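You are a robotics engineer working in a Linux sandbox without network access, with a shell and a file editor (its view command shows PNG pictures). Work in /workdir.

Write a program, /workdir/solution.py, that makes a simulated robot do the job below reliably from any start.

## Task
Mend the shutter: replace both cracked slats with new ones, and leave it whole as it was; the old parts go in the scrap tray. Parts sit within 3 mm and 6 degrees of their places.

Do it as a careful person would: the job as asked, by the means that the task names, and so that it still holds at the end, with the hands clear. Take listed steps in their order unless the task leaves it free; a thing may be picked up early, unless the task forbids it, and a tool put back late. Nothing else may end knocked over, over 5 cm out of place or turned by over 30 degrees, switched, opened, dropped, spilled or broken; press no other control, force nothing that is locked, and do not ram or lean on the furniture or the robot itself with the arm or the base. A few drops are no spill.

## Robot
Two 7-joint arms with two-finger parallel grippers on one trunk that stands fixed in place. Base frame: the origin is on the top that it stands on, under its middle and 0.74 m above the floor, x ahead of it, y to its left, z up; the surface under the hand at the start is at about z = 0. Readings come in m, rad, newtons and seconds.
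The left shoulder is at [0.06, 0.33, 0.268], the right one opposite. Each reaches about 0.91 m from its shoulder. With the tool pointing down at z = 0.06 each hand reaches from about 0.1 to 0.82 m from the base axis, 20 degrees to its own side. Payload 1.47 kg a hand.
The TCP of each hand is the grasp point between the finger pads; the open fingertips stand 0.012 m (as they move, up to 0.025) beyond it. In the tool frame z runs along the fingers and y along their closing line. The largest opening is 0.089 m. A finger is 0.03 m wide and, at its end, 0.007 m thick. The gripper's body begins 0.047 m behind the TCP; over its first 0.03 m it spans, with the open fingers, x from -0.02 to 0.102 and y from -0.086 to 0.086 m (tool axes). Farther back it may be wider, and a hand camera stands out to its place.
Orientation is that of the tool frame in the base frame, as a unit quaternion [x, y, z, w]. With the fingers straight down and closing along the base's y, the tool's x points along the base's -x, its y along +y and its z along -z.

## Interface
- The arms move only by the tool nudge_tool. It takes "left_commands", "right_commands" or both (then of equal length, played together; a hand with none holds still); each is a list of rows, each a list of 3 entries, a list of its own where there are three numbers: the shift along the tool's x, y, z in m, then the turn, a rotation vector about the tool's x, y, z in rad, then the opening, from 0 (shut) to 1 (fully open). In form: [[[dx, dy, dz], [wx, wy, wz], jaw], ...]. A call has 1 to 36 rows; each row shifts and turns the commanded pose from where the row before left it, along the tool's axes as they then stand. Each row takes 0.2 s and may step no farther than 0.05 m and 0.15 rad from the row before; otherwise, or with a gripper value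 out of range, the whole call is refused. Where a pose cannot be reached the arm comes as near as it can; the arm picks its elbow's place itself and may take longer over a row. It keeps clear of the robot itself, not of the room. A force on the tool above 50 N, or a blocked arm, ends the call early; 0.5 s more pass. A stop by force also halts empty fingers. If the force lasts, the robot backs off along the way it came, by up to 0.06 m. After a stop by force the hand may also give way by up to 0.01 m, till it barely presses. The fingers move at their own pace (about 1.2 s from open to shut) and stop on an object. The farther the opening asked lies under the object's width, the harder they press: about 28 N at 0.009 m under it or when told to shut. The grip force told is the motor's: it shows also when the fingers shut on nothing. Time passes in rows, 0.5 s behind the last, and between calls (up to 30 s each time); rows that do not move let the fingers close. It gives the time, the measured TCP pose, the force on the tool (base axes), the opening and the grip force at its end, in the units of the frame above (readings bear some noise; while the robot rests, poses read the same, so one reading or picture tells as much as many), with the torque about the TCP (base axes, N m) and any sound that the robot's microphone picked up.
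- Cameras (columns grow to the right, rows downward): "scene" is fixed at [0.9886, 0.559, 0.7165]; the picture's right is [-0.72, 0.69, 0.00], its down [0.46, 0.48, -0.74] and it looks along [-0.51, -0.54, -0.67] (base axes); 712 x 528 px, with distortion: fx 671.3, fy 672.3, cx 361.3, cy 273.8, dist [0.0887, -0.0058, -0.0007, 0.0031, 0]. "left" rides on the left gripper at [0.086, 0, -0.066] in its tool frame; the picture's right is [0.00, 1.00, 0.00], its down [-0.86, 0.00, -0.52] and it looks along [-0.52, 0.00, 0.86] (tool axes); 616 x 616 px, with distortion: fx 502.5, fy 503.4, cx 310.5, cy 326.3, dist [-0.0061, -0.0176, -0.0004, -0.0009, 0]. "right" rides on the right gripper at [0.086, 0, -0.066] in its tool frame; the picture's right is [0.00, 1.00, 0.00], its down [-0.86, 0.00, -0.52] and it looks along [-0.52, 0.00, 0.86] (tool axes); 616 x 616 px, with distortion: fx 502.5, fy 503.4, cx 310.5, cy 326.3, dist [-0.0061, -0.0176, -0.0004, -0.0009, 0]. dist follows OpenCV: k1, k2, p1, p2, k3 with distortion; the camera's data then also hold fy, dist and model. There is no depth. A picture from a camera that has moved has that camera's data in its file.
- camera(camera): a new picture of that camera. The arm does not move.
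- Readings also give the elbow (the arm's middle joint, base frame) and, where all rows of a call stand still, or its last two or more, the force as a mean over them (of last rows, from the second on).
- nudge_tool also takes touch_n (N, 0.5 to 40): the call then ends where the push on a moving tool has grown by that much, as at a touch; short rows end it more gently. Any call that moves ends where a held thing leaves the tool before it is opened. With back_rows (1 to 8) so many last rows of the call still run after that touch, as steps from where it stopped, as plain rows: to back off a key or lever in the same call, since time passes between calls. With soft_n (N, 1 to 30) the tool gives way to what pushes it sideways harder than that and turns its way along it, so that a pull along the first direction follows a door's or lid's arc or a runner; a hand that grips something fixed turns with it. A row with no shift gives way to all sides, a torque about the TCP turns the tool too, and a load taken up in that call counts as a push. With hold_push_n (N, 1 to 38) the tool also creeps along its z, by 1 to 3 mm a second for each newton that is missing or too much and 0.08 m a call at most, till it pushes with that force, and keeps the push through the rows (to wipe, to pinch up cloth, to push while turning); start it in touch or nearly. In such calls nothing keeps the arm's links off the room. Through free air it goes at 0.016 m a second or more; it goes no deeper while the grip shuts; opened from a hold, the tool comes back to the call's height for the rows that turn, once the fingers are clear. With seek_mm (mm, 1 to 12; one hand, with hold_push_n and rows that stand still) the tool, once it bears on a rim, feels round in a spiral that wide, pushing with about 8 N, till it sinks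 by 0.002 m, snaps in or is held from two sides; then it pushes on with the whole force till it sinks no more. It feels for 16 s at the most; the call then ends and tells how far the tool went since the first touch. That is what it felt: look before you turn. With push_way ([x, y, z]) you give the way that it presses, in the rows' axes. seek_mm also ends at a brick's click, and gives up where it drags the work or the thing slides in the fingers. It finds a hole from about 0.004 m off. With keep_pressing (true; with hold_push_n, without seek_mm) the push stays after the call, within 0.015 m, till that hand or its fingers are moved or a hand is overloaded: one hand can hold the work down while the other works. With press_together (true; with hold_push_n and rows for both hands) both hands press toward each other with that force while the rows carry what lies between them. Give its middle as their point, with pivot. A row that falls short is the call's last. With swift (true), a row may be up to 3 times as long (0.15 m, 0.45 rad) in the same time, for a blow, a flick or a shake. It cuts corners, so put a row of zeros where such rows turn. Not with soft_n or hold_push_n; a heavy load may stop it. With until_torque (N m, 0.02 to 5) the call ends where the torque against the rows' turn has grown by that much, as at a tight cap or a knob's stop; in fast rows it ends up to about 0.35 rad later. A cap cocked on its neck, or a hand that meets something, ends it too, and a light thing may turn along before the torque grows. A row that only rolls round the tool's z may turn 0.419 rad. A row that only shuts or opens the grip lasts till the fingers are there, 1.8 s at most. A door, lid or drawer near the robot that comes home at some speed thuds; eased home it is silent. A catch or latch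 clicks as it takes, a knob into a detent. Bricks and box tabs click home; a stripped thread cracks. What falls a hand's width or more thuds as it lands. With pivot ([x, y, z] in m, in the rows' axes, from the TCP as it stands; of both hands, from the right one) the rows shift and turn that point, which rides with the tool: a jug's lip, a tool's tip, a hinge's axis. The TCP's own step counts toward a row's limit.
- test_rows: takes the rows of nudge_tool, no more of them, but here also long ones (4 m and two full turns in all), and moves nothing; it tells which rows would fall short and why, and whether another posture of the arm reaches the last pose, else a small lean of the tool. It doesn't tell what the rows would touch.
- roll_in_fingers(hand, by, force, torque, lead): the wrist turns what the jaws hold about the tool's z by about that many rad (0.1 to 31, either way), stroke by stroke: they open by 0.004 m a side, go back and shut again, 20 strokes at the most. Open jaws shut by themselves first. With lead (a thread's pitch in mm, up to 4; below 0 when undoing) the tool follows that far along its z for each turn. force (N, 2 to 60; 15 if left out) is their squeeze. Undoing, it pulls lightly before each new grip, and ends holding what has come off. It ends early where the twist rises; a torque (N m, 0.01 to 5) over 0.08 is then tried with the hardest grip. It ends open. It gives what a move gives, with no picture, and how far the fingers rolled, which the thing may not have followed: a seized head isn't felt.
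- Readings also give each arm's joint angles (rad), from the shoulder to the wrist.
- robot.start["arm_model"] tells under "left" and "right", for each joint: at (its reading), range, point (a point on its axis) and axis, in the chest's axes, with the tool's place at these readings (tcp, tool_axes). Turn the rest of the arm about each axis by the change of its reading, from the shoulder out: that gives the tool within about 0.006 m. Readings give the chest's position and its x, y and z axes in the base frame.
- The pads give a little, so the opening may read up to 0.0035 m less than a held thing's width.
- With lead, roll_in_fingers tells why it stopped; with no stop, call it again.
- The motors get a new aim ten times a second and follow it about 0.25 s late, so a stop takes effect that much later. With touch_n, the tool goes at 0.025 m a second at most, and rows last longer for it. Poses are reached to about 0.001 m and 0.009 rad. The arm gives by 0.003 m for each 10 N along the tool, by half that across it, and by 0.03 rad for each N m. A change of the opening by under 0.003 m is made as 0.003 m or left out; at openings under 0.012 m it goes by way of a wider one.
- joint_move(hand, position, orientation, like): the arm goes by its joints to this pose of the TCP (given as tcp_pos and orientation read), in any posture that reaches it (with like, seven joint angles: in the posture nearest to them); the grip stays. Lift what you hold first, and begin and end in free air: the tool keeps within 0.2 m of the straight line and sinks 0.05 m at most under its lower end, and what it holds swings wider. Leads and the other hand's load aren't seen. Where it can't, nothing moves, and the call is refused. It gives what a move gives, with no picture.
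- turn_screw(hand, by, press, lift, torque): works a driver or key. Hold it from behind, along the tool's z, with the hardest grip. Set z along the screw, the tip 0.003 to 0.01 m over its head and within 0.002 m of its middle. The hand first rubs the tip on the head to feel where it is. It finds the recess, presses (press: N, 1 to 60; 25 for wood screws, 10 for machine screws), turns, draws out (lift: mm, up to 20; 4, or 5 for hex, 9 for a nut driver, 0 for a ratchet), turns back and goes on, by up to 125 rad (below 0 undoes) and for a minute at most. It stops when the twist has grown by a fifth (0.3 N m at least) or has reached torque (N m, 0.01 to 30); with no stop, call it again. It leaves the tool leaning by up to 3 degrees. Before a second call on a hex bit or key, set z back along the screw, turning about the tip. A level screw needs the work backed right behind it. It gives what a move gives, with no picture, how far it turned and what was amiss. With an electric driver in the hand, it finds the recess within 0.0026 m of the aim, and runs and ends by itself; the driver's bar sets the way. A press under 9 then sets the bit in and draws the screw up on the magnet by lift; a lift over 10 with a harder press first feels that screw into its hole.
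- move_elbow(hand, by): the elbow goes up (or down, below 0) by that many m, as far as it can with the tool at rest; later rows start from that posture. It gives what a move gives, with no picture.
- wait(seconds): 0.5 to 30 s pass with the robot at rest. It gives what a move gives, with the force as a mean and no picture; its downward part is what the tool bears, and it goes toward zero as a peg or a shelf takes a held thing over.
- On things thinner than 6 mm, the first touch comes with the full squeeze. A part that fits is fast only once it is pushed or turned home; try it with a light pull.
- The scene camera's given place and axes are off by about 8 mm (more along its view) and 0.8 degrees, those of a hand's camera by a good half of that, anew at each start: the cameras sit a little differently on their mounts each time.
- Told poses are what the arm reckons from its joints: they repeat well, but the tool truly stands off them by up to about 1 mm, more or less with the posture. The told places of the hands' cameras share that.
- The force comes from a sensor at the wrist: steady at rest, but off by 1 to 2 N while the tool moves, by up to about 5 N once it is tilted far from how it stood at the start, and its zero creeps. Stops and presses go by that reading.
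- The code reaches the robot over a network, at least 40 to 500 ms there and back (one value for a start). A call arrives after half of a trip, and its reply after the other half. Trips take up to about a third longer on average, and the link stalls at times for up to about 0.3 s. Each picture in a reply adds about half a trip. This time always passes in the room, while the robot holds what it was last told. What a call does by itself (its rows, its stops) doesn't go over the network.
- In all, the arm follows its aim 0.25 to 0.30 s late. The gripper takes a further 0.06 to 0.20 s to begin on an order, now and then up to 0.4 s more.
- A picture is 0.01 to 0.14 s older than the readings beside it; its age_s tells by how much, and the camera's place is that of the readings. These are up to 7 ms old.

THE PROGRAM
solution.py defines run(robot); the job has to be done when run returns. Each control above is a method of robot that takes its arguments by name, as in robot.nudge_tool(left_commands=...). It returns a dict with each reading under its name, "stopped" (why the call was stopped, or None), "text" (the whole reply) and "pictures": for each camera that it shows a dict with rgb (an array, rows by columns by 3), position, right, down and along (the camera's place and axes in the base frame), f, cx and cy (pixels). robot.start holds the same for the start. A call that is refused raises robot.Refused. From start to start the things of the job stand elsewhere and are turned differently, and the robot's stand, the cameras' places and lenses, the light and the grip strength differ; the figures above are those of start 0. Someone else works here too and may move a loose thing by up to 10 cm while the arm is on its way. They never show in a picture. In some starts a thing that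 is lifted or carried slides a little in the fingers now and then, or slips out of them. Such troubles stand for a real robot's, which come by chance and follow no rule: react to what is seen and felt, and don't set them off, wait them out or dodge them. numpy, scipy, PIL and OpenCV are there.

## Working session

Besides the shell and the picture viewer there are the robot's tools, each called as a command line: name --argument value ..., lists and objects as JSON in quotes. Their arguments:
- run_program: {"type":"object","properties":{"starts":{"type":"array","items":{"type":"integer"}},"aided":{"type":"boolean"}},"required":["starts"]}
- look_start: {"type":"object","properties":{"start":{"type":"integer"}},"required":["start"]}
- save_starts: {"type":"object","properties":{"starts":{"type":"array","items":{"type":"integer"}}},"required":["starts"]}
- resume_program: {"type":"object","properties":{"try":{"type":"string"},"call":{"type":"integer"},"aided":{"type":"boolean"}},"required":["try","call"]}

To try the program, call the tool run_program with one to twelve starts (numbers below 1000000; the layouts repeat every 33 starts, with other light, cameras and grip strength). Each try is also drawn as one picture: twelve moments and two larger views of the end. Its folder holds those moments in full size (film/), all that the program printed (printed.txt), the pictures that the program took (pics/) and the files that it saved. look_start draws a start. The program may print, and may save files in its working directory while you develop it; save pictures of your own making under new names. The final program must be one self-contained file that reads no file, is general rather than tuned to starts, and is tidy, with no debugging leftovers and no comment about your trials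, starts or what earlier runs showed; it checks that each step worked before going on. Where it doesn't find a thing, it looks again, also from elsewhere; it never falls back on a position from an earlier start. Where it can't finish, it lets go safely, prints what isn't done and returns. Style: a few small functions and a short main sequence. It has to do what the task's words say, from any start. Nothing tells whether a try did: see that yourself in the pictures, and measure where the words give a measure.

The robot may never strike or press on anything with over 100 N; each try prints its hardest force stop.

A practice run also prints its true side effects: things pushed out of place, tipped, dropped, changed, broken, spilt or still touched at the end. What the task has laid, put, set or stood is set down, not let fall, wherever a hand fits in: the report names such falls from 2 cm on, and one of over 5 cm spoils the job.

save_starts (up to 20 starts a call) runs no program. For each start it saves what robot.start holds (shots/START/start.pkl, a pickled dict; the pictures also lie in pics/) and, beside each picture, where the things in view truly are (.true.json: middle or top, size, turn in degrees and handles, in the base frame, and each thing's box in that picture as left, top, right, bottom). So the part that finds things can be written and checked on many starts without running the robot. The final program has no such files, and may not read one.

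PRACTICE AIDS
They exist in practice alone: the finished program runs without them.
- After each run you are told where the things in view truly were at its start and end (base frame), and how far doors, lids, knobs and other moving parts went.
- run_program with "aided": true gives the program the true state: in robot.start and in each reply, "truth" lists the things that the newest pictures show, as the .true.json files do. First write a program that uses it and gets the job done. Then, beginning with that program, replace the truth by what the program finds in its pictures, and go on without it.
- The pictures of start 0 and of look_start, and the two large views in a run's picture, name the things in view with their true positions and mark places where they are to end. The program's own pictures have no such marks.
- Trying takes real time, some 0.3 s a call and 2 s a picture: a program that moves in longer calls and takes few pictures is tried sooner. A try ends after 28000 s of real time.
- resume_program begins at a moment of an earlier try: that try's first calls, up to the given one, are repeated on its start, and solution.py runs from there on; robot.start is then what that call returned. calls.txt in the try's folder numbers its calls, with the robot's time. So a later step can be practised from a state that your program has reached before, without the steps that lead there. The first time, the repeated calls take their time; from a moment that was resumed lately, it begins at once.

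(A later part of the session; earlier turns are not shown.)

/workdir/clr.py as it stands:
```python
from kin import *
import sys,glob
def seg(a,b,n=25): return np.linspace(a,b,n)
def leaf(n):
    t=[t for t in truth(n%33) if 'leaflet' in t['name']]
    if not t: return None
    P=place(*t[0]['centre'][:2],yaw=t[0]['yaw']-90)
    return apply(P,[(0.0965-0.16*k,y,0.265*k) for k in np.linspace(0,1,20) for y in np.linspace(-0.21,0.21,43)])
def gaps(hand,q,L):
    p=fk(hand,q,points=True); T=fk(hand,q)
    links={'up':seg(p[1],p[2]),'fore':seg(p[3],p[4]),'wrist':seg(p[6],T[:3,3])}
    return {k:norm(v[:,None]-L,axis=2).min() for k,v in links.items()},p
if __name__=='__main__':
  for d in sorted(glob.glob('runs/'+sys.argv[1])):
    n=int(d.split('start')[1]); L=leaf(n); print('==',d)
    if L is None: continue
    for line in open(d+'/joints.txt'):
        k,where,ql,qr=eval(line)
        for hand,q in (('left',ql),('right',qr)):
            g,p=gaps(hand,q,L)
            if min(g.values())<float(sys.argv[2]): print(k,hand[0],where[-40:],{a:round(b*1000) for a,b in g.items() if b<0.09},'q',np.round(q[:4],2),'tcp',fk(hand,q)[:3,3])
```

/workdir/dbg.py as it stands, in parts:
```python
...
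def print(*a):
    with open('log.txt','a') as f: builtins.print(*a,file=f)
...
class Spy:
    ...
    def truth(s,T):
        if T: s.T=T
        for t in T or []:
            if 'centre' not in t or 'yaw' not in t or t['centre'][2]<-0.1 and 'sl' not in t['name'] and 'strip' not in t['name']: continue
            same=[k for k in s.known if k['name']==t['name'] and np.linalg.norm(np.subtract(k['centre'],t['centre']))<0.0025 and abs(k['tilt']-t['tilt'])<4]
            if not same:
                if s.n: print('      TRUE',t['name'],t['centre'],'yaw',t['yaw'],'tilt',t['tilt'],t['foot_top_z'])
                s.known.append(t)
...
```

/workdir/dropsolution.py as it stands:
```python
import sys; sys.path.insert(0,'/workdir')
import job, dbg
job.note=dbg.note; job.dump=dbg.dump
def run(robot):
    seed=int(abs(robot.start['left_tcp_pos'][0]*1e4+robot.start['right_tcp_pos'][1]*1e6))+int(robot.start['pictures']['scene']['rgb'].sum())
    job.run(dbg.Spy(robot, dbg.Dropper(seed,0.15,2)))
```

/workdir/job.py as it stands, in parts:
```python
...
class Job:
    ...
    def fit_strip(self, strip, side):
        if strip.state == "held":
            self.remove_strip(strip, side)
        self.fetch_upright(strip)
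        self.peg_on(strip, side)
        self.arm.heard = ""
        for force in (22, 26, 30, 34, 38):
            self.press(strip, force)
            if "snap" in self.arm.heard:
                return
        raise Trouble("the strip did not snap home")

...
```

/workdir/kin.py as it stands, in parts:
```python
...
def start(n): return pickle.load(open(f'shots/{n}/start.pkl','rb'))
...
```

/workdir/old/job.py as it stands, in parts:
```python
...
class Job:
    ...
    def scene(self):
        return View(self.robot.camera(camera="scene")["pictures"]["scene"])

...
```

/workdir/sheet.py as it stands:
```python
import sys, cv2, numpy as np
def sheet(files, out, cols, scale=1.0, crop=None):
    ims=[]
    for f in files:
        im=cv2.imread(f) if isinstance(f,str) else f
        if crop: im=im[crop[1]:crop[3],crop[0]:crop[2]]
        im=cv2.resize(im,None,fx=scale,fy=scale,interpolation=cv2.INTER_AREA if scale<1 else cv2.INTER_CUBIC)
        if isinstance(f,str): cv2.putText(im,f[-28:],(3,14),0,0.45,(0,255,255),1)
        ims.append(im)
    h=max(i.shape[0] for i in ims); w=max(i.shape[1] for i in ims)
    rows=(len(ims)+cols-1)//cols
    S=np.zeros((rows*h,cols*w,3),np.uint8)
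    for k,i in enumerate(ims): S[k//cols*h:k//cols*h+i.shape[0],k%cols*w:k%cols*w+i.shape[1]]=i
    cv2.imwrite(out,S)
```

```bash
cd /workdir && ./lg '018_*' 'pressed|droop|tray|lying|held|TROUB|scan|leaflet|press p=.*o=0.0 *(snap)? *$' 150; python clr.py '018_*' 0.078
```

```text
== 018_start2
 # held [0.26 0.82 -0.67 0.14 -0.16 0.36] 0.986
 # held [-0.97 1.41 1.49 -0. 0.03 0.36] 0.964
 61 l t=103 scrap_slat>sight_tray>go p=[0.4854,-0.198,0.1014] f=[-1.4,-0.2,-0.3] o=0.0069 
 62 PIC left scrap_slat>sight_tray>look
 # tray [0.4904 -0.3019 -0.0019] ypr=[0.52 0.17 0.13] 1.000
 # held [-8.23 1.33 1.73 -0.06 0.22 0.62] 0.976
 63 l t=106 scrap_slat>lay_in_tray>put_down>go p=[0.4563,-0.3144,0.0832] f=[-1.4,-0.3,-0.2] o=0.0069 
 64 l t=108 scrap_slat>lay_in_tray>put_down p=[0.4574,-0.3138,0.0497] f=[-1.3,-0.5,0.8] o=0.0069 STOP TOUCH
 65 l t=110 scrap_slat>lay_in_tray>put_down>jaws p=[0.4562,-0.3147,0.0499] f=[-1.3,-0.2,0.1] o=0.018 
 66 l t=111 scrap_slat>lay_in_tray>put_down>back p=[0.4563,-0.2941,0.0784] f=[-1.4,-0.1,0.1] o=0.018 
 67 l t=112 scrap_slat>lay_in_tray>put_down>rise p=[0.4561,-0.2935,0.1486] f=[-1.5,-0.4,-0.2] o=0.018 
 68 l t=114 scrap_slat>sight_tray>go p=[0.4798,-0.2028,0.1] f=[-1.2,-0.4,0.0] o=0.018 
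 69 PIC left scrap_slat>sight_tray>look
 # tray [0.4901 -0.3019 -0.0019] ypr=[0.74 0.04 0.07] 0.947
 # lying [0.4893 -0.3248 0.0165] ypr=[1.13 -84.5 0.22] 0.933
 # lying [0.4918 0.3413 0.0325] ypr=[0.38 0.48 -0.02] 0.974
 # held [2.4 0.85 3.44 -0.21 0.26 0.5 ] 1.000
 # pressed -1.899 poppop
100 l t=164 scrap_slat>sight_tray>go p=[0.4792,-0.2027,0.0987] f=[-1.5,-0.3,0.0] o=0.0069 
101 PIC left scrap_slat>sight_tray>look
 # tray [0.4904 -0.3018 -0.0016] ypr=[0.5 0.05 0.13] 0.965
 # held [-8.19 1.18 2.83 -0.19 0.01 0.57] 1.000
102 l t=166 scrap_slat>lay_in_tray>put_down>go p=[0.455,-0.2721,0.0832] f=[-1.4,-0.4,-0.1] o=0.0069 
103 l t=169 scrap_slat>lay_in_tray>put_down p=[0.4559,-0.2719,0.0501] f=[-0.9,-0.3,0.6] o=0.0069 STOP TOUCH
104 l t=170 scrap_slat>lay_in_tray>put_down>jaws p=[0.4551,-0.2727,0.0501] f=[-1.3,-0.3,0.0] o=0.018 
105 l t=172 scrap_slat>lay_in_tray>put_down>back p=[0.4551,-0.2521,0.0785] f=[-1.3,-0.4,0.1] o=0.018 
106 l t=173 scrap_slat>lay_in_tray>put_down>rise p=[0.4545,-0.2524,0.149] f=[-1.7,-0.3,0.1] o=0.018 
107 l t=174 scrap_slat>sight_tray>go p=[0.4803,-0.2014,0.1001] f=[-1.3,-0.2,0.2] o=0.018 
108 PIC left scrap_slat>sight_tray>look
 # tray [0.4904 -0.3025 -0.0018] ypr=[0.71 0.05 0.09] 0.942
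 # lying [0.4891 -0.2806 0.0163] ypr=[0.72 -84.13 -0.1 ] 0.959
 # lying [0.4913 0.2812 0.0324] ypr=[0.37 0.27 -0.02] 0.919
 # held [3.62 1.29 3.67 -0.21 0.26 0.59] 1.000
 # pressed -1.873 poppop
 # lying [0.4902 0.2216 0.018 ] ypr=[0.53 0.13 0.02] 0.993
 # held [0.59 0.28 -0.8 -0.02 -0.85 0.62] 0.814
149 l t=242 fit_strip>press p=[0.3965,0.0104,0.0838] f=[-8.0,6.9,22.7] o=0.0 snap 
 # pressed 1.600 snap
 # lying [0.64 0.0105 0.0178] ypr=[90.89 0.14 -0.14] 1.000
 # held [-0.65 0.45 -0.27 -0.04 -0.33 0.52] 0.836
173 l t=277 fit_strip>press p=[0.5739,0.0106,0.0849] f=[-12.3,6.8,21.8] o=0.0 
 # pressed 1.800 
179 l t=286 fit_strip>press p=[0.5732,0.0107,0.0839] f=[-14.9,8.7,27.0] o=0.0 snap 
 # pressed 1.600 snap
== 018_start27
 # held [0.24 -0.7 0.49 0.07 0.05 -0.11] 0.957
 # held [0.24 0.34 0.39 0. 0.01 -0.04] 1.000
 61 l t=99 scrap_slat>sight_tray>go p=[0.3079,-0.096,0.0973] f=[-0.4,-0.1,-0.3] o=0.0067 
 62 PIC left scrap_slat>sight_tray>look
 # tray [0.24 -0.1746 -0.0031] ypr=[-45.07 0.14 -0.06] 1.000
 # held [-8.03 0.17 -0.84 -0.02 1.71 -0.23] 0.975
 63 l t=101 scrap_slat>lay_in_tray>put_down>go p=[0.2079,-0.1561,0.0838] f=[-0.5,0.1,-0.2] o=0.0067 
 64 l t=104 scrap_slat>lay_in_tray>put_down p=[0.2068,-0.1568,0.049] f=[-0.7,0.0,0.3] o=0.007 STOP TOUCH
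 65 l t=104 scrap_slat>lay_in_tray>put_down>jaws p=[0.2068,-0.1568,0.0489] f=[-0.6,-0.1,-0.1] o=0.0181 
 66 l t=106 scrap_slat>lay_in_tray>put_down>back p=[0.2207,-0.1413,0.0777] f=[-0.5,-0.1,0.2] o=0.0181 
 67 l t=107 scrap_slat>lay_in_tray>put_down>rise p=[0.2209,-0.1416,0.1505] f=[-0.7,0.2,0.3] o=0.0181 
 68 l t=108 scrap_slat>sight_tray>go p=[0.3035,-0.0972,0.0991] f=[-0.1,-0.1,0.1] o=0.0181 
 69 PIC left scrap_slat>sight_tray>look
 # tray [0.2405 -0.1751 -0.0034] ypr=[-45.11 0.11 -0.01] 0.952
 # lying [0.2257 -0.1897 0.0168] ypr=[-44.95 -83.74 0.28] 0.947
 TRUE shutter leaflet [0.296,0.309,0.133] yaw 42.0 tilt 0 [0.0,0.265]
 # lying [0.6965 0.2801 0.0311] ypr=[-45.07 0.2 -0.08] 0.958
 # held [2.64 -0.11 2.82 0.14 -0.2 -0.17] 1.000
 # pressed -0.787 poppop
100 l t=156 scrap_slat>sight_tray>go p=[0.304,-0.0979,0.1006] f=[-0.4,0.1,-0.1] o=0.0067 
101 PIC left scrap_slat>sight_tray>look
 # tray [0.2407 -0.1754 -0.003 ] ypr=[-45.12 0.08 -0.01] 0.987
 # held [-0.01 0.01 2.06 -0. 0.14 -0.21] 0.974
102 l t=158 scrap_slat>lay_in_tray>put_down>go p=[0.2322,-0.1225,0.0814] f=[-0.7,-0.4,-0.2] o=0.0067 
103 l t=160 scrap_slat>lay_in_tray>put_down p=[0.2336,-0.1241,0.0471] f=[-0.1,-0.1,0.7] o=0.0067 STOP TOUCH
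104 l t=162 scrap_slat>lay_in_tray>put_down>jaws p=[0.2328,-0.1242,0.0472] f=[-0.4,0.0,0.1] o=0.0181 
105 l t=163 scrap_slat>lay_in_tray>put_down>back p=[0.2469,-0.1096,0.0756] f=[-0.3,-0.2,0.1] o=0.0181 
106 l t=164 scrap_slat>lay_in_tray>put_down>rise p=[0.2468,-0.1094,0.1508] f=[-0.4,-0.4,0.1] o=0.0181 
107 l t=165 scrap_slat>sight_tray>go p=[0.3051,-0.0987,0.0992] f=[-0.5,-0.1,0.2] o=0.0181 
108 PIC left scrap_slat>sight_tray>look
 # tray [0.2406 -0.1757 -0.0033] ypr=[-45.1 0.11 -0.02] 0.943
 # lying [0.2531 -0.1527 0.0162] ypr=[-45.67 -83.01 0.36] 0.950
 # lying [0.6544 0.2375 0.0311] ypr=[-45.12 0.23 -0.08] 0.958
 # held [1.73 0.26 2.99 0.1 -0.1 -0.11] 0.969
 # pressed -0.617 poppop
 # lying [0.6118 0.1953 0.016 ] ypr=[-44.89 0.04 -0. ] 1.000
 # held [-0.91 -1.06 -0.45 0.1 -0.14 -0.04] 0.983
 # held [0.31 0.2 0.02 0.05 -0.37 -0.05] 0.982
161 l t=238 fit_strip>press p=[0.3959,0.1155,0.0844] f=[-7.6,4.2,21.8] o=0.0 
 # pressed 1.300 
167 l t=247 fit_strip>press p=[0.3958,0.1154,0.0836] f=[-10.0,7.8,27.6] o=0.0 snap 
 # pressed 1.400 snap
 # lying [0.5666 -0.0571 0.0158] ypr=[45.11 -0.14 0.02] 1.000
 # held [-0.28 -1.24 -0.24 0.1 -0.53 0.02] 0.945
187 l t=278 fit_strip>press p=[0.5219,-0.0101,0.0847] f=[-9.5,8.1,22.7] o=0.0 
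 # pressed 1.600 
193 l t=287 fit_strip>press p=[0.5221,-0.0112,0.0838] f=[-11.6,8.2,25.8] o=0.0 snap 
 # pressed 1.400 snap
== runs/018_start2
25 l remove_strip>go {'up': 71} q [ 0.53  0.74 -0.11  1.39] tcp [0.639 0.052 0.091]
27 l remove_strip>put_down>go {'up': 70} q [ 0.53  0.76 -0.11  1.4 ] tcp [0.639 0.049 0.074]
28 l remove_strip>put_down {'up': 67} q [ 0.52  0.81 -0.1   1.42] tcp [0.64  0.05  0.039]
29 l remove_strip>put_down>jaws {'up': 67} q [ 0.52  0.81 -0.1   1.42] tcp [0.64 0.05 0.04]
30 l remove_strip>put_down>back {'up': 70} q [ 0.53  0.75 -0.11  1.41] tcp [0.64  0.051 0.075]
31 l remove_strip>put_down>rise {'up': 75} q [ 0.53  0.67 -0.12  1.33] tcp [0.64  0.051 0.15 ]
61 l scrap_slat>sight_tray>go {'up': 76} q [0.65 0.63 0.22 1.72] tcp [ 0.486 -0.198  0.102]
63 l scrap_slat>lay_in_tray>put_down>go {'up': 62} q [0.88 0.88 0.13 1.36] tcp [ 0.457 -0.314  0.083]
64 l scrap_slat>lay_in_tray>put_down {'up': 57} q [0.88 0.95 0.15 1.34] tcp [ 0.457 -0.314  0.049]
65 l scrap_slat>lay_in_tray>put_down>jaws {'up': 57} q [0.88 0.95 0.15 1.34] tcp [ 0.456 -0.314  0.049]
66 l scrap_slat>lay_in_tray>put_down>back {'up': 64} q [0.84 0.83 0.16 1.46] tcp [ 0.457 -0.294  0.079]
67 l scrap_slat>lay_in_tray>put_down>rise {'up': 72} q [0.87 0.71 0.11 1.45] tcp [ 0.457 -0.293  0.149]
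68 l scrap_slat>sight_tray>go {'up': 76} q [0.64 0.63 0.24 1.74] tcp [ 0.48  -0.203  0.1  ]
100 l scrap_slat>sight_tray>go {'up': 76} q [0.7  0.63 0.18 1.72] tcp [ 0.48  -0.202  0.098]
102 l scrap_slat>lay_in_tray>put_down>go {'up': 69} q [0.84 0.76 0.14 1.55] tcp [ 0.456 -0.272  0.084]
103 l scrap_slat>lay_in_tray>put_down {'up': 64} q [0.82 0.83 0.18 1.54] tcp [ 0.456 -0.272  0.05 ]
104 l scrap_slat>lay_in_tray>put_down>jaws {'up': 64} q [0.82 0.83 0.18 1.54] tcp [ 0.456 -0.273  0.05 ]
105 l scrap_slat>lay_in_tray>put_down>back {'up': 71} q [0.79 0.73 0.18 1.63] tcp [ 0.456 -0.252  0.079]
106 l scrap_slat>lay_in_tray>put_down>rise {'up': 78} q [0.82 0.6  0.12 1.63] tcp [ 0.456 -0.252  0.15 ]
107 l scrap_slat>sight_tray>go {'up': 76} q [0.68 0.62 0.2  1.73] tcp [ 0.481 -0.201  0.1  ]
151 l fit_strip>fetch_upright>fetch>go {'up': 75} q [ 0.56  0.67 -0.15  1.32] tcp [0.64  0.05  0.151]
153 l fit_strip>fetch_upright>fetch>pick>go {'up': 73} q [ 0.55  0.71 -0.15  1.35] tcp [0.64  0.051 0.118]
154 l fit_strip>fetch_upright>fetch>pick>go {'up': 68} q [ 0.56  0.78 -0.14  1.39] tcp [0.641 0.05  0.063]
155 l fit_strip>fetch_upright>fetch>pick>go {'up': 69} q [ 0.55  0.78 -0.14  1.41] tcp [0.639 0.051 0.061]
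156 l fit_strip>fetch_upright>fetch>pick>go {'up': 68} q [ 0.55  0.78 -0.14  1.41] tcp [0.64  0.051 0.062]
157 l fit_strip>fetch_upright>fetch>pick {'up': 66} q [ 0.55  0.82 -0.14  1.4 ] tcp [0.639 0.051 0.036]
158 l ch_upright>fetch>pick>close_on>grip>jaws {'up': 66} q [ 0.55  0.82 -0.14  1.4 ] tcp [0.64  0.051 0.037]
159 l fit_strip>fetch_upright>fetch>lift>back {'up': 70} q [ 0.56  0.74 -0.15  1.38] tcp [0.639 0.05  0.09 ]
171 l fit_strip>press>go {'up': 78} q [ 0.67  0.59 -0.14  1.61] tcp [0.574 0.013 0.097]
172 l fit_strip>press {'up': 77} q [ 0.67  0.61 -0.14  1.62] tcp [0.573 0.012 0.084]
173 l fit_strip>press {'up': 77} q [ 0.67  0.61 -0.14  1.61] tcp [0.574 0.011 0.085]
177 l fit_strip>press>go {'up': 78} q [ 0.67  0.59 -0.14  1.61] tcp [0.574 0.011 0.097]
178 l fit_strip>press {'up': 77} q [ 0.67  0.61 -0.14  1.62] tcp [0.573 0.011 0.085]
179 l fit_strip>press {'up': 77} q [ 0.67  0.61 -0.14  1.62] tcp [0.573 0.01  0.083]
== runs/018_start27
27 l remove_strip>put_down>go {'up': 77} q [ 0.63  0.76 -0.05  1.41] tcp [ 0.594 -0.029  0.071]
28 l remove_strip>put_down {'up': 73} q [ 0.62  0.81 -0.05  1.42] tcp [ 0.595 -0.028  0.036]
29 l remove_strip>put_down>jaws {'up': 73} q [ 0.62  0.81 -0.04  1.42] tcp [ 0.594 -0.028  0.035]
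30 l remove_strip>put_down>back {'up': 77} q [ 0.63  0.76 -0.05  1.41] tcp [ 0.594 -0.029  0.07 ]
172 l fit_strip>fetch_upright>fetch>pick>go {'up': 76} q [0.52 0.78 0.1  1.4 ] tcp [ 0.596 -0.029  0.061]
173 l fit_strip>fetch_upright>fetch>pick {'up': 73} q [0.52 0.82 0.1  1.41] tcp [ 0.596 -0.029  0.035]
174 l ch_upright>fetch>pick>close_on>grip>jaws {'up': 73} q [0.52 0.82 0.1  1.41] tcp [ 0.595 -0.028  0.035]
```

```bash
cd /workdir && sed -i 's/for force in (22, 26, 30, 34, 38):/for force in (28, 34, 38):/' job.py && cat > solution.py <<'EOF'
import sys; sys.path.insert(0,'/workdir')
import job, dbg
job.note=dbg.note; job.dump=dbg.dump
class Stop(Exception): pass
class W(dbg.Spy):
    def __getattr__(s,name):
        f=dbg.Spy.__getattr__(s,name)
        def call(**kw):
            r=f(**kw)
            if name!='camera' and (s.n<14 or s.n%6==0): s.truth(s.r.camera(camera='scene').get('truth'))
            if s.n>64: raise Stop
            return r
        return call
def run(robot):
    try: job.run(W(robot))
    except Stop: pass
EOF
```

```text
(no output)
```

run_program --starts '[27]' --aided true

```text
start 27: the program ran to its end; ended at 112 s after 80 calls; force stops 0; side effects: shutter cracked1 is still touched; picture: runs/019_start27/film.png
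truly, at the start (base frame, m): shutter slat middle [0.385, -0.018, 0.03], turned 45.0 degrees; shutter slat middle [0.414, 0.011, 0.03], turned 45.0 degrees; shutter slat middle [0.654, 0.237, 0.032], turned 141.0 degrees; shutter slat middle [0.697, 0.279, 0.032], turned 141.0 degrees; shutter slat middle [0.499, 0.096, 0.03], turned 45.0 degrees; shutter slat middle [0.527, 0.124, 0.03], turned 45.0 degrees; cover strip middle [0.519, -0.01, 0.053], turned 45.0 degrees; cover strip middle [0.393, 0.116, 0.053], turned 45.0 degrees; cracked slat middle [0.442, 0.039, 0.03], turned 45.0 degrees; cracked slat middle [0.47, 0.067, 0.03], turned 45.0 degrees; scrap tray top [0.244, -0.173, 0.014], turned 45.0 degrees; shutter leaflet middle [0.292, 0.313, 0.133], turned 41.0 degrees; shutter frame middle [0.454, 0.055, 0.033], turned 45.0 degrees; shutter work board middle [0.47, 0.039, 0.014], turned 45.0 degrees; scrap tray middle [0.244, -0.173, 0.023], turned 45.0 degrees
truly, at the end (base frame, m): shutter slat middle [0.386, -0.017, 0.03], turned 45.0 degrees; shutter slat middle [0.414, 0.011, 0.03], turned 45.0 degrees; shutter slat middle [0.654, 0.237, 0.032], turned 142.0 degrees; shutter slat middle [0.697, 0.279, 0.032], turned 142.0 degrees; shutter slat middle [0.499, 0.096, 0.03], turned 45.0 degrees; shutter slat middle [0.527, 0.125, 0.03], turned 45.0 degrees; cover strip middle [0.566, -0.056, 0.017], turned 45.0 degrees; cover strip middle [0.61, 0.195, 0.017], turned -45.0 degrees; cracked slat middle [0.218, -0.182, 0.028], turned 45.0 degrees; cracked slat middle [0.47, 0.068, 0.03], turned 45.0 degrees; scrap tray top [0.244, -0.174, 0.014], turned 45.0 degrees; scrap tray middle [0.244, -0.174, 0.023], turned 45.0 degrees; shutter frame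 middle [0.455, 0.056, 0.033], turned 45.0 degrees; shutter work board middle [0.47, 0.039, 0.014], turned 45.0 degrees
```

```bash
cd /workdir && grep -B3 "leaflet" runs/019_start27/log.txt | cut -c1-160; head -3 runs/019_start27/joints.txt; python -c "
from kin import *
s=start(27); print(s['left_tcp_pos'],s['left_elbow'],s['left_joint angles'])"
```

```text
(1, 'survey>unwind>call', [0.834, -0.538, -0.461, 2.253, -0.234, 1.382, -2.665], [0.539, -0.606, -0.759, 2.114, -0.403, 1.499, -2.445])
(2, 'survey>unwind>call', [0.536, 0.211, -0.054, 1.573, 0.014, 1.358, -0.307], [0.539, -0.607, -0.761, 2.115, -0.405, 1.499, -2.452])
(3, 'survey>go>call', [0.599, 0.04, 0.155, 1.904, -0.01, 1.199, -1.602], [0.539, -0.607, -0.761, 2.114, -0.405, 1.499, -2.452])
[0.3912, 0.2473, 0.3073] [0.0041, 0.4269, 0.5439] [0.834, -0.538, -0.461, 2.253, -0.234, 1.382, -2.665]
```

```bash
cd /workdir && ls runs/019_start27/pics | grep -v json | grep scene | tr '\n' ' '; python - <<'EOF'
import cv2,glob
from sheet import sheet
fs=sorted(glob.glob('runs/019_start27/pics/*scene.png'))
ims=[cv2.imread(f) for f in fs]
print(len(ims))
sheet([ims[k] for k in (0,1,2,3,4,5,6,8,10,12,14,-1) if k<len(ims)],'v/s.png',4,0.5)
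EOF
```

```text
000_scene.png 003_scene.png 005_scene.png 007_scene.png 010_scene.png 013_scene.png 016_scene.png 019_scene.png 022_scene.png 029_scene.png 037_scene.png 045_scene.png 054_scene.png 062_scene.png 078_scene.png 086_scene.png 16
```

View /workdir/v/s.png

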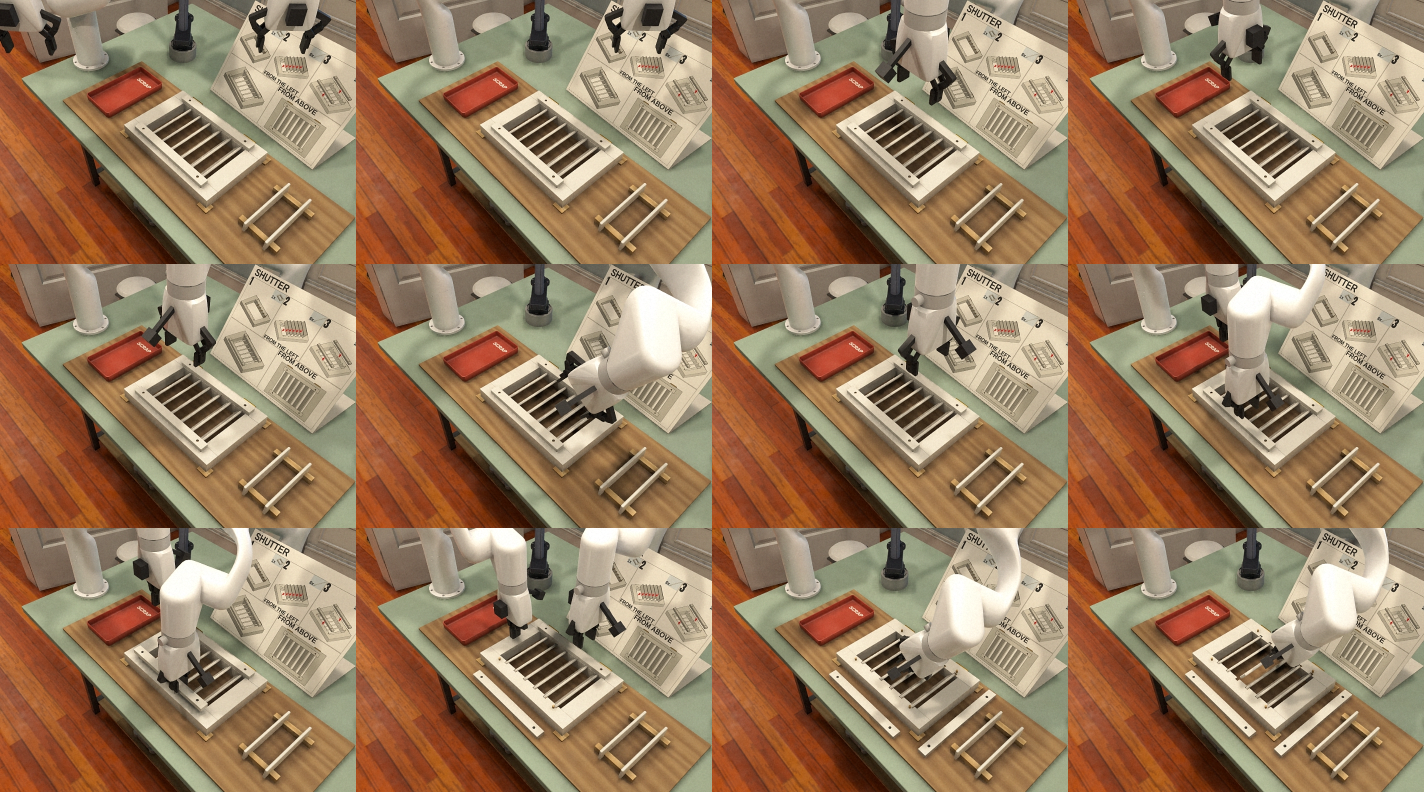

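```bash
cd /workdir && python - <<'EOF'
import cv2,glob,numpy as np
fs=sorted(glob.glob('runs/019_start27/pics/*scene.png'))
g=[cv2.imread(f,0).astype(np.float32) for f in fs]
t=g[0][215:290,540:640]
for f,i in zip(fs,g):
    r=cv2.matchTemplate(i[195:310,520:660],t,cv2.TM_CCOEFF_NORMED); _,m,_,l=cv2.minMaxLoc(r); print(f[-13:],round(m,2),l[0]-20,l[1]-20)
EOF
sed -n '20,50p' runs/019_start27/log.txt | grep -v "^ *#" | cut -c1-110 | grep -v TRUE
```

```text
000_scene.png 1.0 0 0
003_scene.png 1.0 0 0
005_scene.png 0.95 0 0
007_scene.png 0.96 0 0
010_scene.png 0.87 0 0
013_scene.png 0.79 0 0
016_scene.png 0.92 0 0
019_scene.png 0.94 0 0
022_scene.png 0.94 0 0
029_scene.png 0.92 0 0
037_scene.png 0.92 0 0
045_scene.png 0.94 0 0
054_scene.png 0.93 0 0
062_scene.png 0.96 0 0
078_scene.png 0.96 0 0
086_scene.png 0.93 0 0
 16 r t=34 remove_strip>fetch_upright>fetch>pull>call p=[0.3516, -0.0522, 0.0703] f=[-0.5, -0.5, 1.3] o=0.0  S
 17 r t=36 remove_strip>fetch_upright>fetch>pull>back>call p=[0.3517, -0.052, 0.0702] f=[-5.0, -4.8, 14.7] o=0
 18 l t=37 remove_strip>fetch_upright>fetch>pull>go>call p=[0.5478, 0.0175, 0.1031] f=[-0.1, -0.1, 0.2] o=0.04
 19 l t=39 remove_strip>fetch_upright>fetch>pull>call p=[0.5477, 0.0176, 0.0728] f=[-0.3, -0.1, 0.3] o=0.0403 
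 20 l t=40 remove_strip>fetch_upright>fetch>pull>close_on>grip>jaws>call p=[0.5475, 0.0182, 0.0728] f=[-2.2, 1
 21 l t=42 remove_strip>fetch_upright>fetch>pull>back>call p=[0.5474, 0.0178, 0.0847] f=[-0.1, -0.1, -0.3] o=0
 22 l t=43 remove_strip>fetch_upright>fetch>lift>back>call p=[0.5474, 0.0168, 0.0925] f=[-0.1, -0.3, -0.2] o=0
 23 r t=45 remove_strip>fetch_upright>fetch>park_helper>back>call p=[0.352, -0.0528, 0.1442] f=[0.1, 0.0, -0.2
 24 r t=46 remove_strip>fetch_upright>fetch>park_helper>rise>call p=[0.3515, -0.052, 0.2007] f=[0.1, 0.1, -0.2
 25 r t=48 remove_strip>fetch_upright>fetch>park_helper>unwind>call p=[0.3814, -0.4992, 0.3297] f=[0.1, 0.0, -
 26 l t=49 remove_strip>go>call p=[0.5951, -0.0287, 0.0901] f=[0.0, -0.1, 0.0] o=0.0241  
 27 PIC left remove_strip>look>call
 28 l t=50 remove_strip>put_down>go>call p=[0.5939, -0.0291, 0.0723] f=[-0.2, 0.0, -0.2] o=0.0241  
 29 l t=53 remove_strip>put_down>call p=[0.5939, -0.0281, 0.0374] f=[0.0, -0.1, 0.1] o=0.0241  STOP TOUCH
 30 l t=54 remove_strip>put_down>jaws>call p=[0.5938, -0.0282, 0.0374] f=[-0.3, -0.2, 0.1] o=0.0348  
 31 l t=56 remove_strip>put_down>back>call p=[0.593, -0.0277, 0.0724] f=[-0.3, 0.0, 0.0] o=0.0348  
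 32 l t=57 remove_strip>put_down>rise>call p=[0.5929, -0.0277, 0.1506] f=[-0.1, 0.0, -0.2] o=0.0348  
 33 l t=60 remove_strip>fetch_upright>fetch>pull>go>call p=[0.423, 0.1429, 0.1378] f=[-0.3, -0.1, 0.1] o=0.04 
 34 PIC left remove_strip>fetch_upright>fetch>pull>look>call
 35 r t=64 remove_strip>fetch_upright>fetch>pull>go>call p=[0.3508, -0.0533, 0.2005] f=[0.1, -0.1, 0.0] o=0.0 
 36 r t=66 remove_strip>fetch_upright>fetch>pull>go>call p=[0.3521, -0.0516, 0.0802] f=[0.0, 0.1, 0.0] o=0.0  
 37 r t=68 remove_strip>fetch_upright>fetch>pull>call p=[0.3523, -0.0522, 0.0703] f=[-0.1, -0.3, 0.9] o=0.0  S
 38 r t=69 remove_strip>fetch_upright>fetch>pull>back>call p=[0.3524, -0.0522, 0.0702] f=[-5.1, -5.0, 14.8] o=
 39 l t=70 remove_strip>fetch_upright>fetch>pull>go>call p=[0.4227, 0.1434, 0.1029] f=[-0.3, -0.2, 0.3] o=0.04
```

```bash
cd /workdir && sed -i 's/0.15,2/0.2,3/' dropsolution.py && cp dropsolution.py solution.py && cat > ev <<'EOF'
#!/bin/bash
# events around drops
for d in /workdir/runs/$1; do echo "== $(basename $d)"; awk '
/TRUE/ && /slat|strip/ {t=$0; sub(/tilt [0-9]+ /,"&@",t); sub(/@.*/,"",t); next}
/TRUE/ && /leaflet|scrap tray/ {print; next}
/# plan left -1.[0-9]* \[-?0\. +-?0\. / {next}
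/# in / { if ($0 ~ /\[/) {gsub(/\[|\]/," "); if ($5>4) printf "in(%.1f %.1f %.1f) ", $3,$4,$5}; next}
/TROUBLE the part slipped/ {print " slip"; next}
/DROP|TROUBLE|# scan|# plan|# drag|STOP [^Tt]|STOP th[^e]|regrasp>grip/ { if ($0 ~ /# scan/ && t) {print t; t=""}; print; next}
' $d/log.txt | sed 's/, /,/g; s/  */ /g; s/\[ /[/g; s/fetch_upright>//; s/stopped in row [0-9]* //' | cut -c1-${2:-170}; tail -2 $d/printed.txt 2>/dev/null; done
EOF
```

```text
(no output)
```

run_program --starts '[1,7,9,14]' --aided true

```text
start 1: the program ran to its end; ended at 239 s after 131 calls; force stops 0; side effects: none; picture: runs/020_start1/film.png
truly, at the start (base frame, m): shutter slat middle [0.485, -0.09, 0.03], turned 90.0 degrees; shutter slat middle [0.485, -0.05, 0.03], turned 90.0 degrees; shutter slat middle [0.495, 0.28, 0.032], turned -174.0 degrees; shutter slat middle [0.495, 0.34, 0.032], turned -174.0 degrees; shutter slat middle [0.485, 0.07, 0.03], turned 90.0 degrees; shutter slat middle [0.485, 0.11, 0.03], turned 90.0 degrees; cover strip middle [0.574, 0.01, 0.053], turned 90.0 degrees; cover strip middle [0.396, 0.01, 0.053], turned 90.0 degrees; cracked slat middle [0.485, -0.01, 0.03], turned 90.0 degrees; cracked slat middle [0.485, 0.03, 0.03], turned 90.0 degrees; scrap tray top [0.495, -0.3, 0.014], turned 90.0 degrees; shutter leaflet middle [0.184, -0.006, 0.133], turned 90.0 degrees; shutter frame middle [0.482, 0.01, 0.033], turned 90.0 degrees; shutter work board middle [0.505, 0.01, 0.014], turned 90.0 degrees; scrap tray middle [0.495, -0.3, 0.023], turned 90.0 degrees
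truly, at the end (base frame, m): shutter slat middle [0.486, -0.09, 0.03], turned 90.0 degrees; shutter slat middle [0.486, -0.05, 0.03], turned 90.0 degrees; shutter slat middle [0.495, 0.28, 0.032], turned -174.0 degrees; shutter slat middle [0.495, 0.34, 0.032], turned -174.0 degrees; shutter slat middle [0.486, 0.07, 0.03], turned 90.0 degrees; shutter slat middle [0.486, 0.11, 0.03], turned 90.0 degrees; cover strip middle [0.641, 0.009, 0.017], turned 90.0 degrees; cover strip middle [0.495, 0.219, 0.017], turned 0.0 degrees; cracked slat middle [0.497, -0.087, 0.045], turned 118.0 degrees; cracked slat middle [0.486, 0.03, 0.03], turned 90.0 degrees; scrap tray top [0.495, -0.3, 0.014], turned 90.0 degrees; shutter frame middle [0.483, 0.01, 0.033], turned 90.0 degrees; shutter work board middle [0.505, 0.01, 0.014], turned 90.0 degrees; scrap tray middle [0.495, -0.3, 0.023], turned 90.0 degrees; shutter leaflet middle [0.184, -0.006, 0.133], turned 90.0 degrees
NOT DONE: the part is not to be found

start 7: the program ran to its end; ended at 407 s after 260 calls; force stops 0; side effects: none; picture: runs/020_start7/film.png
truly, at the start (base frame, m): shutter slat middle [0.485, -0.04, 0.03], turned 90.0 degrees; shutter slat middle [0.485, 0.0, 0.03], turned 90.0 degrees; shutter slat middle [0.495, 0.33, 0.032], turned -174.0 degrees; shutter slat middle [0.495, 0.39, 0.032], turned -174.0 degrees; shutter slat middle [0.485, 0.12, 0.03], turned 90.0 degrees; shutter slat middle [0.485, 0.16, 0.03], turned 90.0 degrees; cover strip middle [0.574, 0.06, 0.053], turned 90.0 degrees; cover strip middle [0.396, 0.06, 0.053], turned 90.0 degrees; cracked slat middle [0.485, 0.04, 0.03], turned 90.0 degrees; cracked slat middle [0.485, 0.08, 0.03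], turned 90.0 degrees; scrap tray top [0.495, -0.25, 0.014], turned 90.0 degrees; scrap tray middle [0.495, -0.25, 0.023], turned 90.0 degrees; shutter frame middle [0.483, 0.06, 0.033], turned 90.0 degrees; shutter work board middle [0.505, 0.06, 0.014], turned 90.0 degrees; shutter leaflet middle [0.216, 0.054, 0.133], turned 87.0 degrees
truly, at the end (base frame, m): shutter slat middle [0.486, -0.041, 0.029], turned 90.0 degrees; shutter slat middle [0.486, -0.001, 0.029], turned 90.0 degrees; shutter slat middle [0.486, 0.079, 0.029], turned 90.0 degrees; shutter slat middle [0.485, 0.039, 0.029], turned 90.0 degrees; shutter slat middle [0.486, 0.119, 0.029], turned 90.0 degrees; shutter slat middle [0.486, 0.159, 0.029], turned 90.0 degrees; cover strip middle [0.575, 0.059, 0.053], turned 90.0 degrees; cover strip middle [0.397, 0.059, 0.053], turned 90.0 degrees; cracked slat middle [0.486, -0.273, 0.018], turned 90.0 degrees; cracked slat middle [0.482, -0.227, 0.018], turned 89.0 degrees; scrap tray top [0.495, -0.251, 0.014], turned 90.0 degrees; shutter frame middle [0.483, 0.059, 0.033], turned 90.0 degrees; shutter work board middle [0.505, 0.06, 0.014], turned 90.0 degrees; shutter leaflet middle [0.217, 0.04, 0.133], turned 87.0 degrees; scrap tray middle [0.495, -0.251, 0.023], turned 90.0 degrees

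start 9: the program ran to its end; ended at 297 s after 190 calls; force stops 0; side effects: none; picture: runs/020_start9/film.png
truly, at the start (base frame, m): shutter slat middle [0.385, -0.018, 0.03], turned 45.0 degrees; shutter slat middle [0.414, 0.011, 0.03], turned 45.0 degrees; shutter slat middle [0.654, 0.237, 0.032], turned 141.0 degrees; shutter slat middle [0.696, 0.279, 0.032], turned 141.0 degrees; shutter slat middle [0.499, 0.096, 0.03], turned 45.0 degrees; shutter slat middle [0.527, 0.124, 0.03], turned 45.0 degrees; cover strip middle [0.519, -0.01, 0.053], turned 45.0 degrees; cover strip middle [0.393, 0.116, 0.053], turned 45.0 degrees; cracked slat middle [0.442, 0.039, 0.03], turned 45.0 degrees; cracked slat middle [0.47, 0.067, 0.03], turned 45.0 degrees; scrap tray top [0.244, -0.173, 0.014], turned 45.0 degrees; shutter leaflet middle [0.299, 0.32, 0.133], turned 51.0 degrees; shutter frame middle [0.454, 0.055, 0.033], turned 45.0 degrees; shutter work board middle [0.47, 0.039, 0.014], turned 45.0 degrees
truly, at the end (base frame, m): shutter slat middle [0.386, -0.018, 0.029], turned 45.0 degrees; shutter slat middle [0.414, 0.01, 0.029], turned 45.0 degrees; shutter slat middle [0.47, 0.067, 0.029], turned 45.0 degrees; shutter slat middle [0.442, 0.039, 0.029], turned 45.0 degrees; shutter slat middle [0.499, 0.096, 0.029], turned 45.0 degrees; shutter slat middle [0.527, 0.124, 0.029], turned 45.0 degrees; cover strip middle [0.52, -0.01, 0.053], turned 45.0 degrees; cover strip middle [0.394, 0.116, 0.053], turned 45.0 degrees; cracked slat middle [0.217, -0.177, 0.018], turned 43.0 degrees; cracked slat middle [0.246, -0.146, 0.018], turned 44.0 degrees; shutter frame middle [0.455, 0.055, 0.033], turned 45.0 degrees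; shutter work board middle [0.47, 0.039, 0.014], turned 45.0 degrees; scrap tray middle [0.244, -0.175, 0.023], turned 45.0 degrees; shutter leaflet middle [0.299, 0.32, 0.133], turned 51.0 degrees

start 14: the program ran to its end; ended at 329 s after 171 calls; force stops 0; side effects: none; picture: runs/020_start14/film.png
truly, at the start (base frame, m): shutter slat middle [0.485, -0.04, 0.03], turned 90.0 degrees; shutter slat middle [0.485, 0.0, 0.03], turned 90.0 degrees; shutter slat middle [0.495, 0.33, 0.032], turned -174.0 degrees; shutter slat middle [0.495, 0.39, 0.032], turned -174.0 degrees; shutter slat middle [0.485, 0.12, 0.03], turned 90.0 degrees; shutter slat middle [0.485, 0.16, 0.03], turned 90.0 degrees; cover strip middle [0.574, 0.06, 0.053], turned 90.0 degrees; cover strip middle [0.396, 0.06, 0.053], turned 90.0 degrees; cracked slat middle [0.485, 0.04, 0.03], turned 90.0 degrees; cracked slat middle [0.485, 0.08, 0.03], turned 90.0 degrees; scrap tray top [0.495, -0.25, 0.014], turned 90.0 degrees; shutter leaflet middle [0.19, -0.042, 0.133], turned 96.0 degrees; shutter frame middle [0.482, 0.06, 0.033], turned 90.0 degrees; scrap tray middle [0.495, -0.25, 0.023], turned 90.0 degrees; shutter work board middle [0.505, 0.06, 0.014], turned 90.0 degrees
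truly, at the end (base frame, m): shutter slat middle [0.486, -0.041, 0.029], turned 90.0 degrees; shutter slat middle [0.486, -0.001, 0.029], turned 90.0 degrees; shutter slat middle [0.486, 0.079, 0.029], turned 90.0 degrees; shutter slat middle [0.486, 0.039, 0.029], turned 90.0 degrees; shutter slat middle [0.486, 0.119, 0.029], turned 90.0 degrees; shutter slat middle [0.486, 0.159, 0.029], turned 90.0 degrees; cover strip middle [0.575, 0.06, 0.053], turned 90.0 degrees; cover strip middle [0.397, 0.06, 0.053], turned 90.0 degrees; cracked slat middle [0.494, -0.273, 0.018], turned 89.0 degrees; cracked slat middle [0.478, -0.228, 0.018], turned 90.0 degrees; shutter frame middle [0.484, 0.06, 0.033], turned 90.0 degrees; shutter work board middle [0.505, 0.06, 0.014], turned 90.0 degrees; scrap tray middle [0.496, -0.251, 0.023], turned 90.0 degrees; shutter leaflet middle [0.19, -0.042, 0.133], turned 96.0 degrees
```

```bash
cd /workdir && ./ev '020_*'
```

```text
== 020_start1
 DROP remove_strip>go 4 of 12
 slip
 TRUE cover strip [0.425,0.072,0.053] yaw 60.0 tilt 0 
 # scan [0.4258 0.0717 0.0525] ypr=[59.68 0.89 -0.07] 0.895
 # plan left -1.600 [0. 0. 1.5 -0. -0. 0. ] 0.040
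 DROP scrap_slat>sight_tray>go 2 of 7
 slip
 TRUE cracked slat [0.497,-0.087,0.045] yaw 118.0 tilt 54 
 # scan [0.4982 -0.0788 0.0696] ypr=[9.27 -5.63 -9.5 ] 0.094
 # scan [0.5151 -0.1525 0.0646] ypr=[-0.1 -7.74 0.12] 0.041
 # scan [0.4974 -0.0872 0.0539] ypr=[4.16 -35.43 -9.19] 0.141
 # scan [0.515 -0.1043 0.0788] ypr=[5.22 1.34 -15.9 ] 0.049
 # scan [0.4974 -0.0863 0.0578] ypr=[5.71 -34.66 -5.8 ] 0.111
 # scan [0.5173 0.1569 0.0507] ypr=[-178.29 87.33 177.83] 0.027
 # scan [0.5418 0.5109 0.0239] ypr=[100.21 -11.17 3.25] 0.030
NOT DONE: the part is not to be found
== 020_start14
 # plan left -1.600 [0. 0. 0.1 0. -0. 0. ] 0.023
 # plan left -1.600 [0. 0. 0.1 0. 0. -0. ] 0.023
 # plan left -1.600 [0. 0. 1.5 0. 0. -0. ] 0.040
== 020_start7
 # plan left -1.600 [0. 0. 0.1 -0. 0. -0. ] 0.023
 DROP scrap_slat>sight_tray>go 0 of 9
 slip
 TRUE cracked slat [0.487,0.076,0.05] yaw -91.0 tilt 180 
 # scan [0.4891 0.0771 0.0484] ypr=[-162.63 88.79 162.3 ] 0.904
 # plan left 2.400 [0. 20. 22. 90. 0. 0.] 0.052
118 r t=190 scrap_slat>regrasp>grip>jaws p=[0.4857,-0.0182,0.1397] f=[-0.5,0.4,0.8] o=0.0072 
 # plan left -1.600 [0. 0. 0.1 -0. 0. 0. ] 0.023
 DROP fit_slat>slot_in>line_up>go 0 of 6
 slip
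 TRUE shutter leaflet [0.214,0.04,0.133] yaw 88.0 tilt 0 [0.0,0.265]
 TRUE shutter slat [0.494,0.289,0.022] yaw -90.0 tilt 146 
 # scan [0.4958 0.2896 0.0219] ypr=[179.63 -56.84 179.39] 0.716
 # plan left 6.998 [0. 14.4 26.1 106. 0. 0. ] 0.044
 TRUE shutter leaflet [0.217,0.04,0.133] yaw 87.0 tilt 0 [0.0,0.265]
 # TROUBLE the fingers missed the part
 TRUE shutter slat [0.496,0.293,0.023] yaw 90.0 tilt 40 
 # scan [0.4976 0.2966 0.0256] ypr=[0.05 -31.82 0.25] 0.868
 # plan left -1.600 [0. 0. 0.1 -0. -0. -0. ] 0.023
 # plan left -0.647 [0. 0. 1.5 -0. -0. -0. ] 0.034
 # TROUBLE the fingers met something
 TRUE shutter slat [0.485,0.079,0.03] yaw 90.0 tilt 55 
 # scan [0.4936 0.2608 0.0145] ypr=[1.26 -1.23 0.32] 1.811
 # plan left -0.693 [-0. -0. 1.5 0. 0. 0. ] 0.034
 # plan left -1.600 [0. -0. 1.5 0. -0. 0. ] 0.040
== 020_start9
 TRUE scrap tray [0.244,-0.173,0.023] yaw 45.0 tilt 0 [0.01,0.035]
 DROP remove_strip>go 2 of 12
 slip
 TRUE cover strip [0.429,0.127,0.053] yaw 20.0 tilt 0 
 # scan [0.4297 0.1261 0.0529] ypr=[20.12 -0.44 0.01] 0.906
 # plan left -1.600 [0. 0. 1.5 0. -0. 0. ] 0.040
 # plan left -1.600 [0. -0. 0.1 -0. -0. -0. ] 0.023
 # plan left -1.600 [0. 0. 1.5 0. -0. 0. ] 0.040
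```

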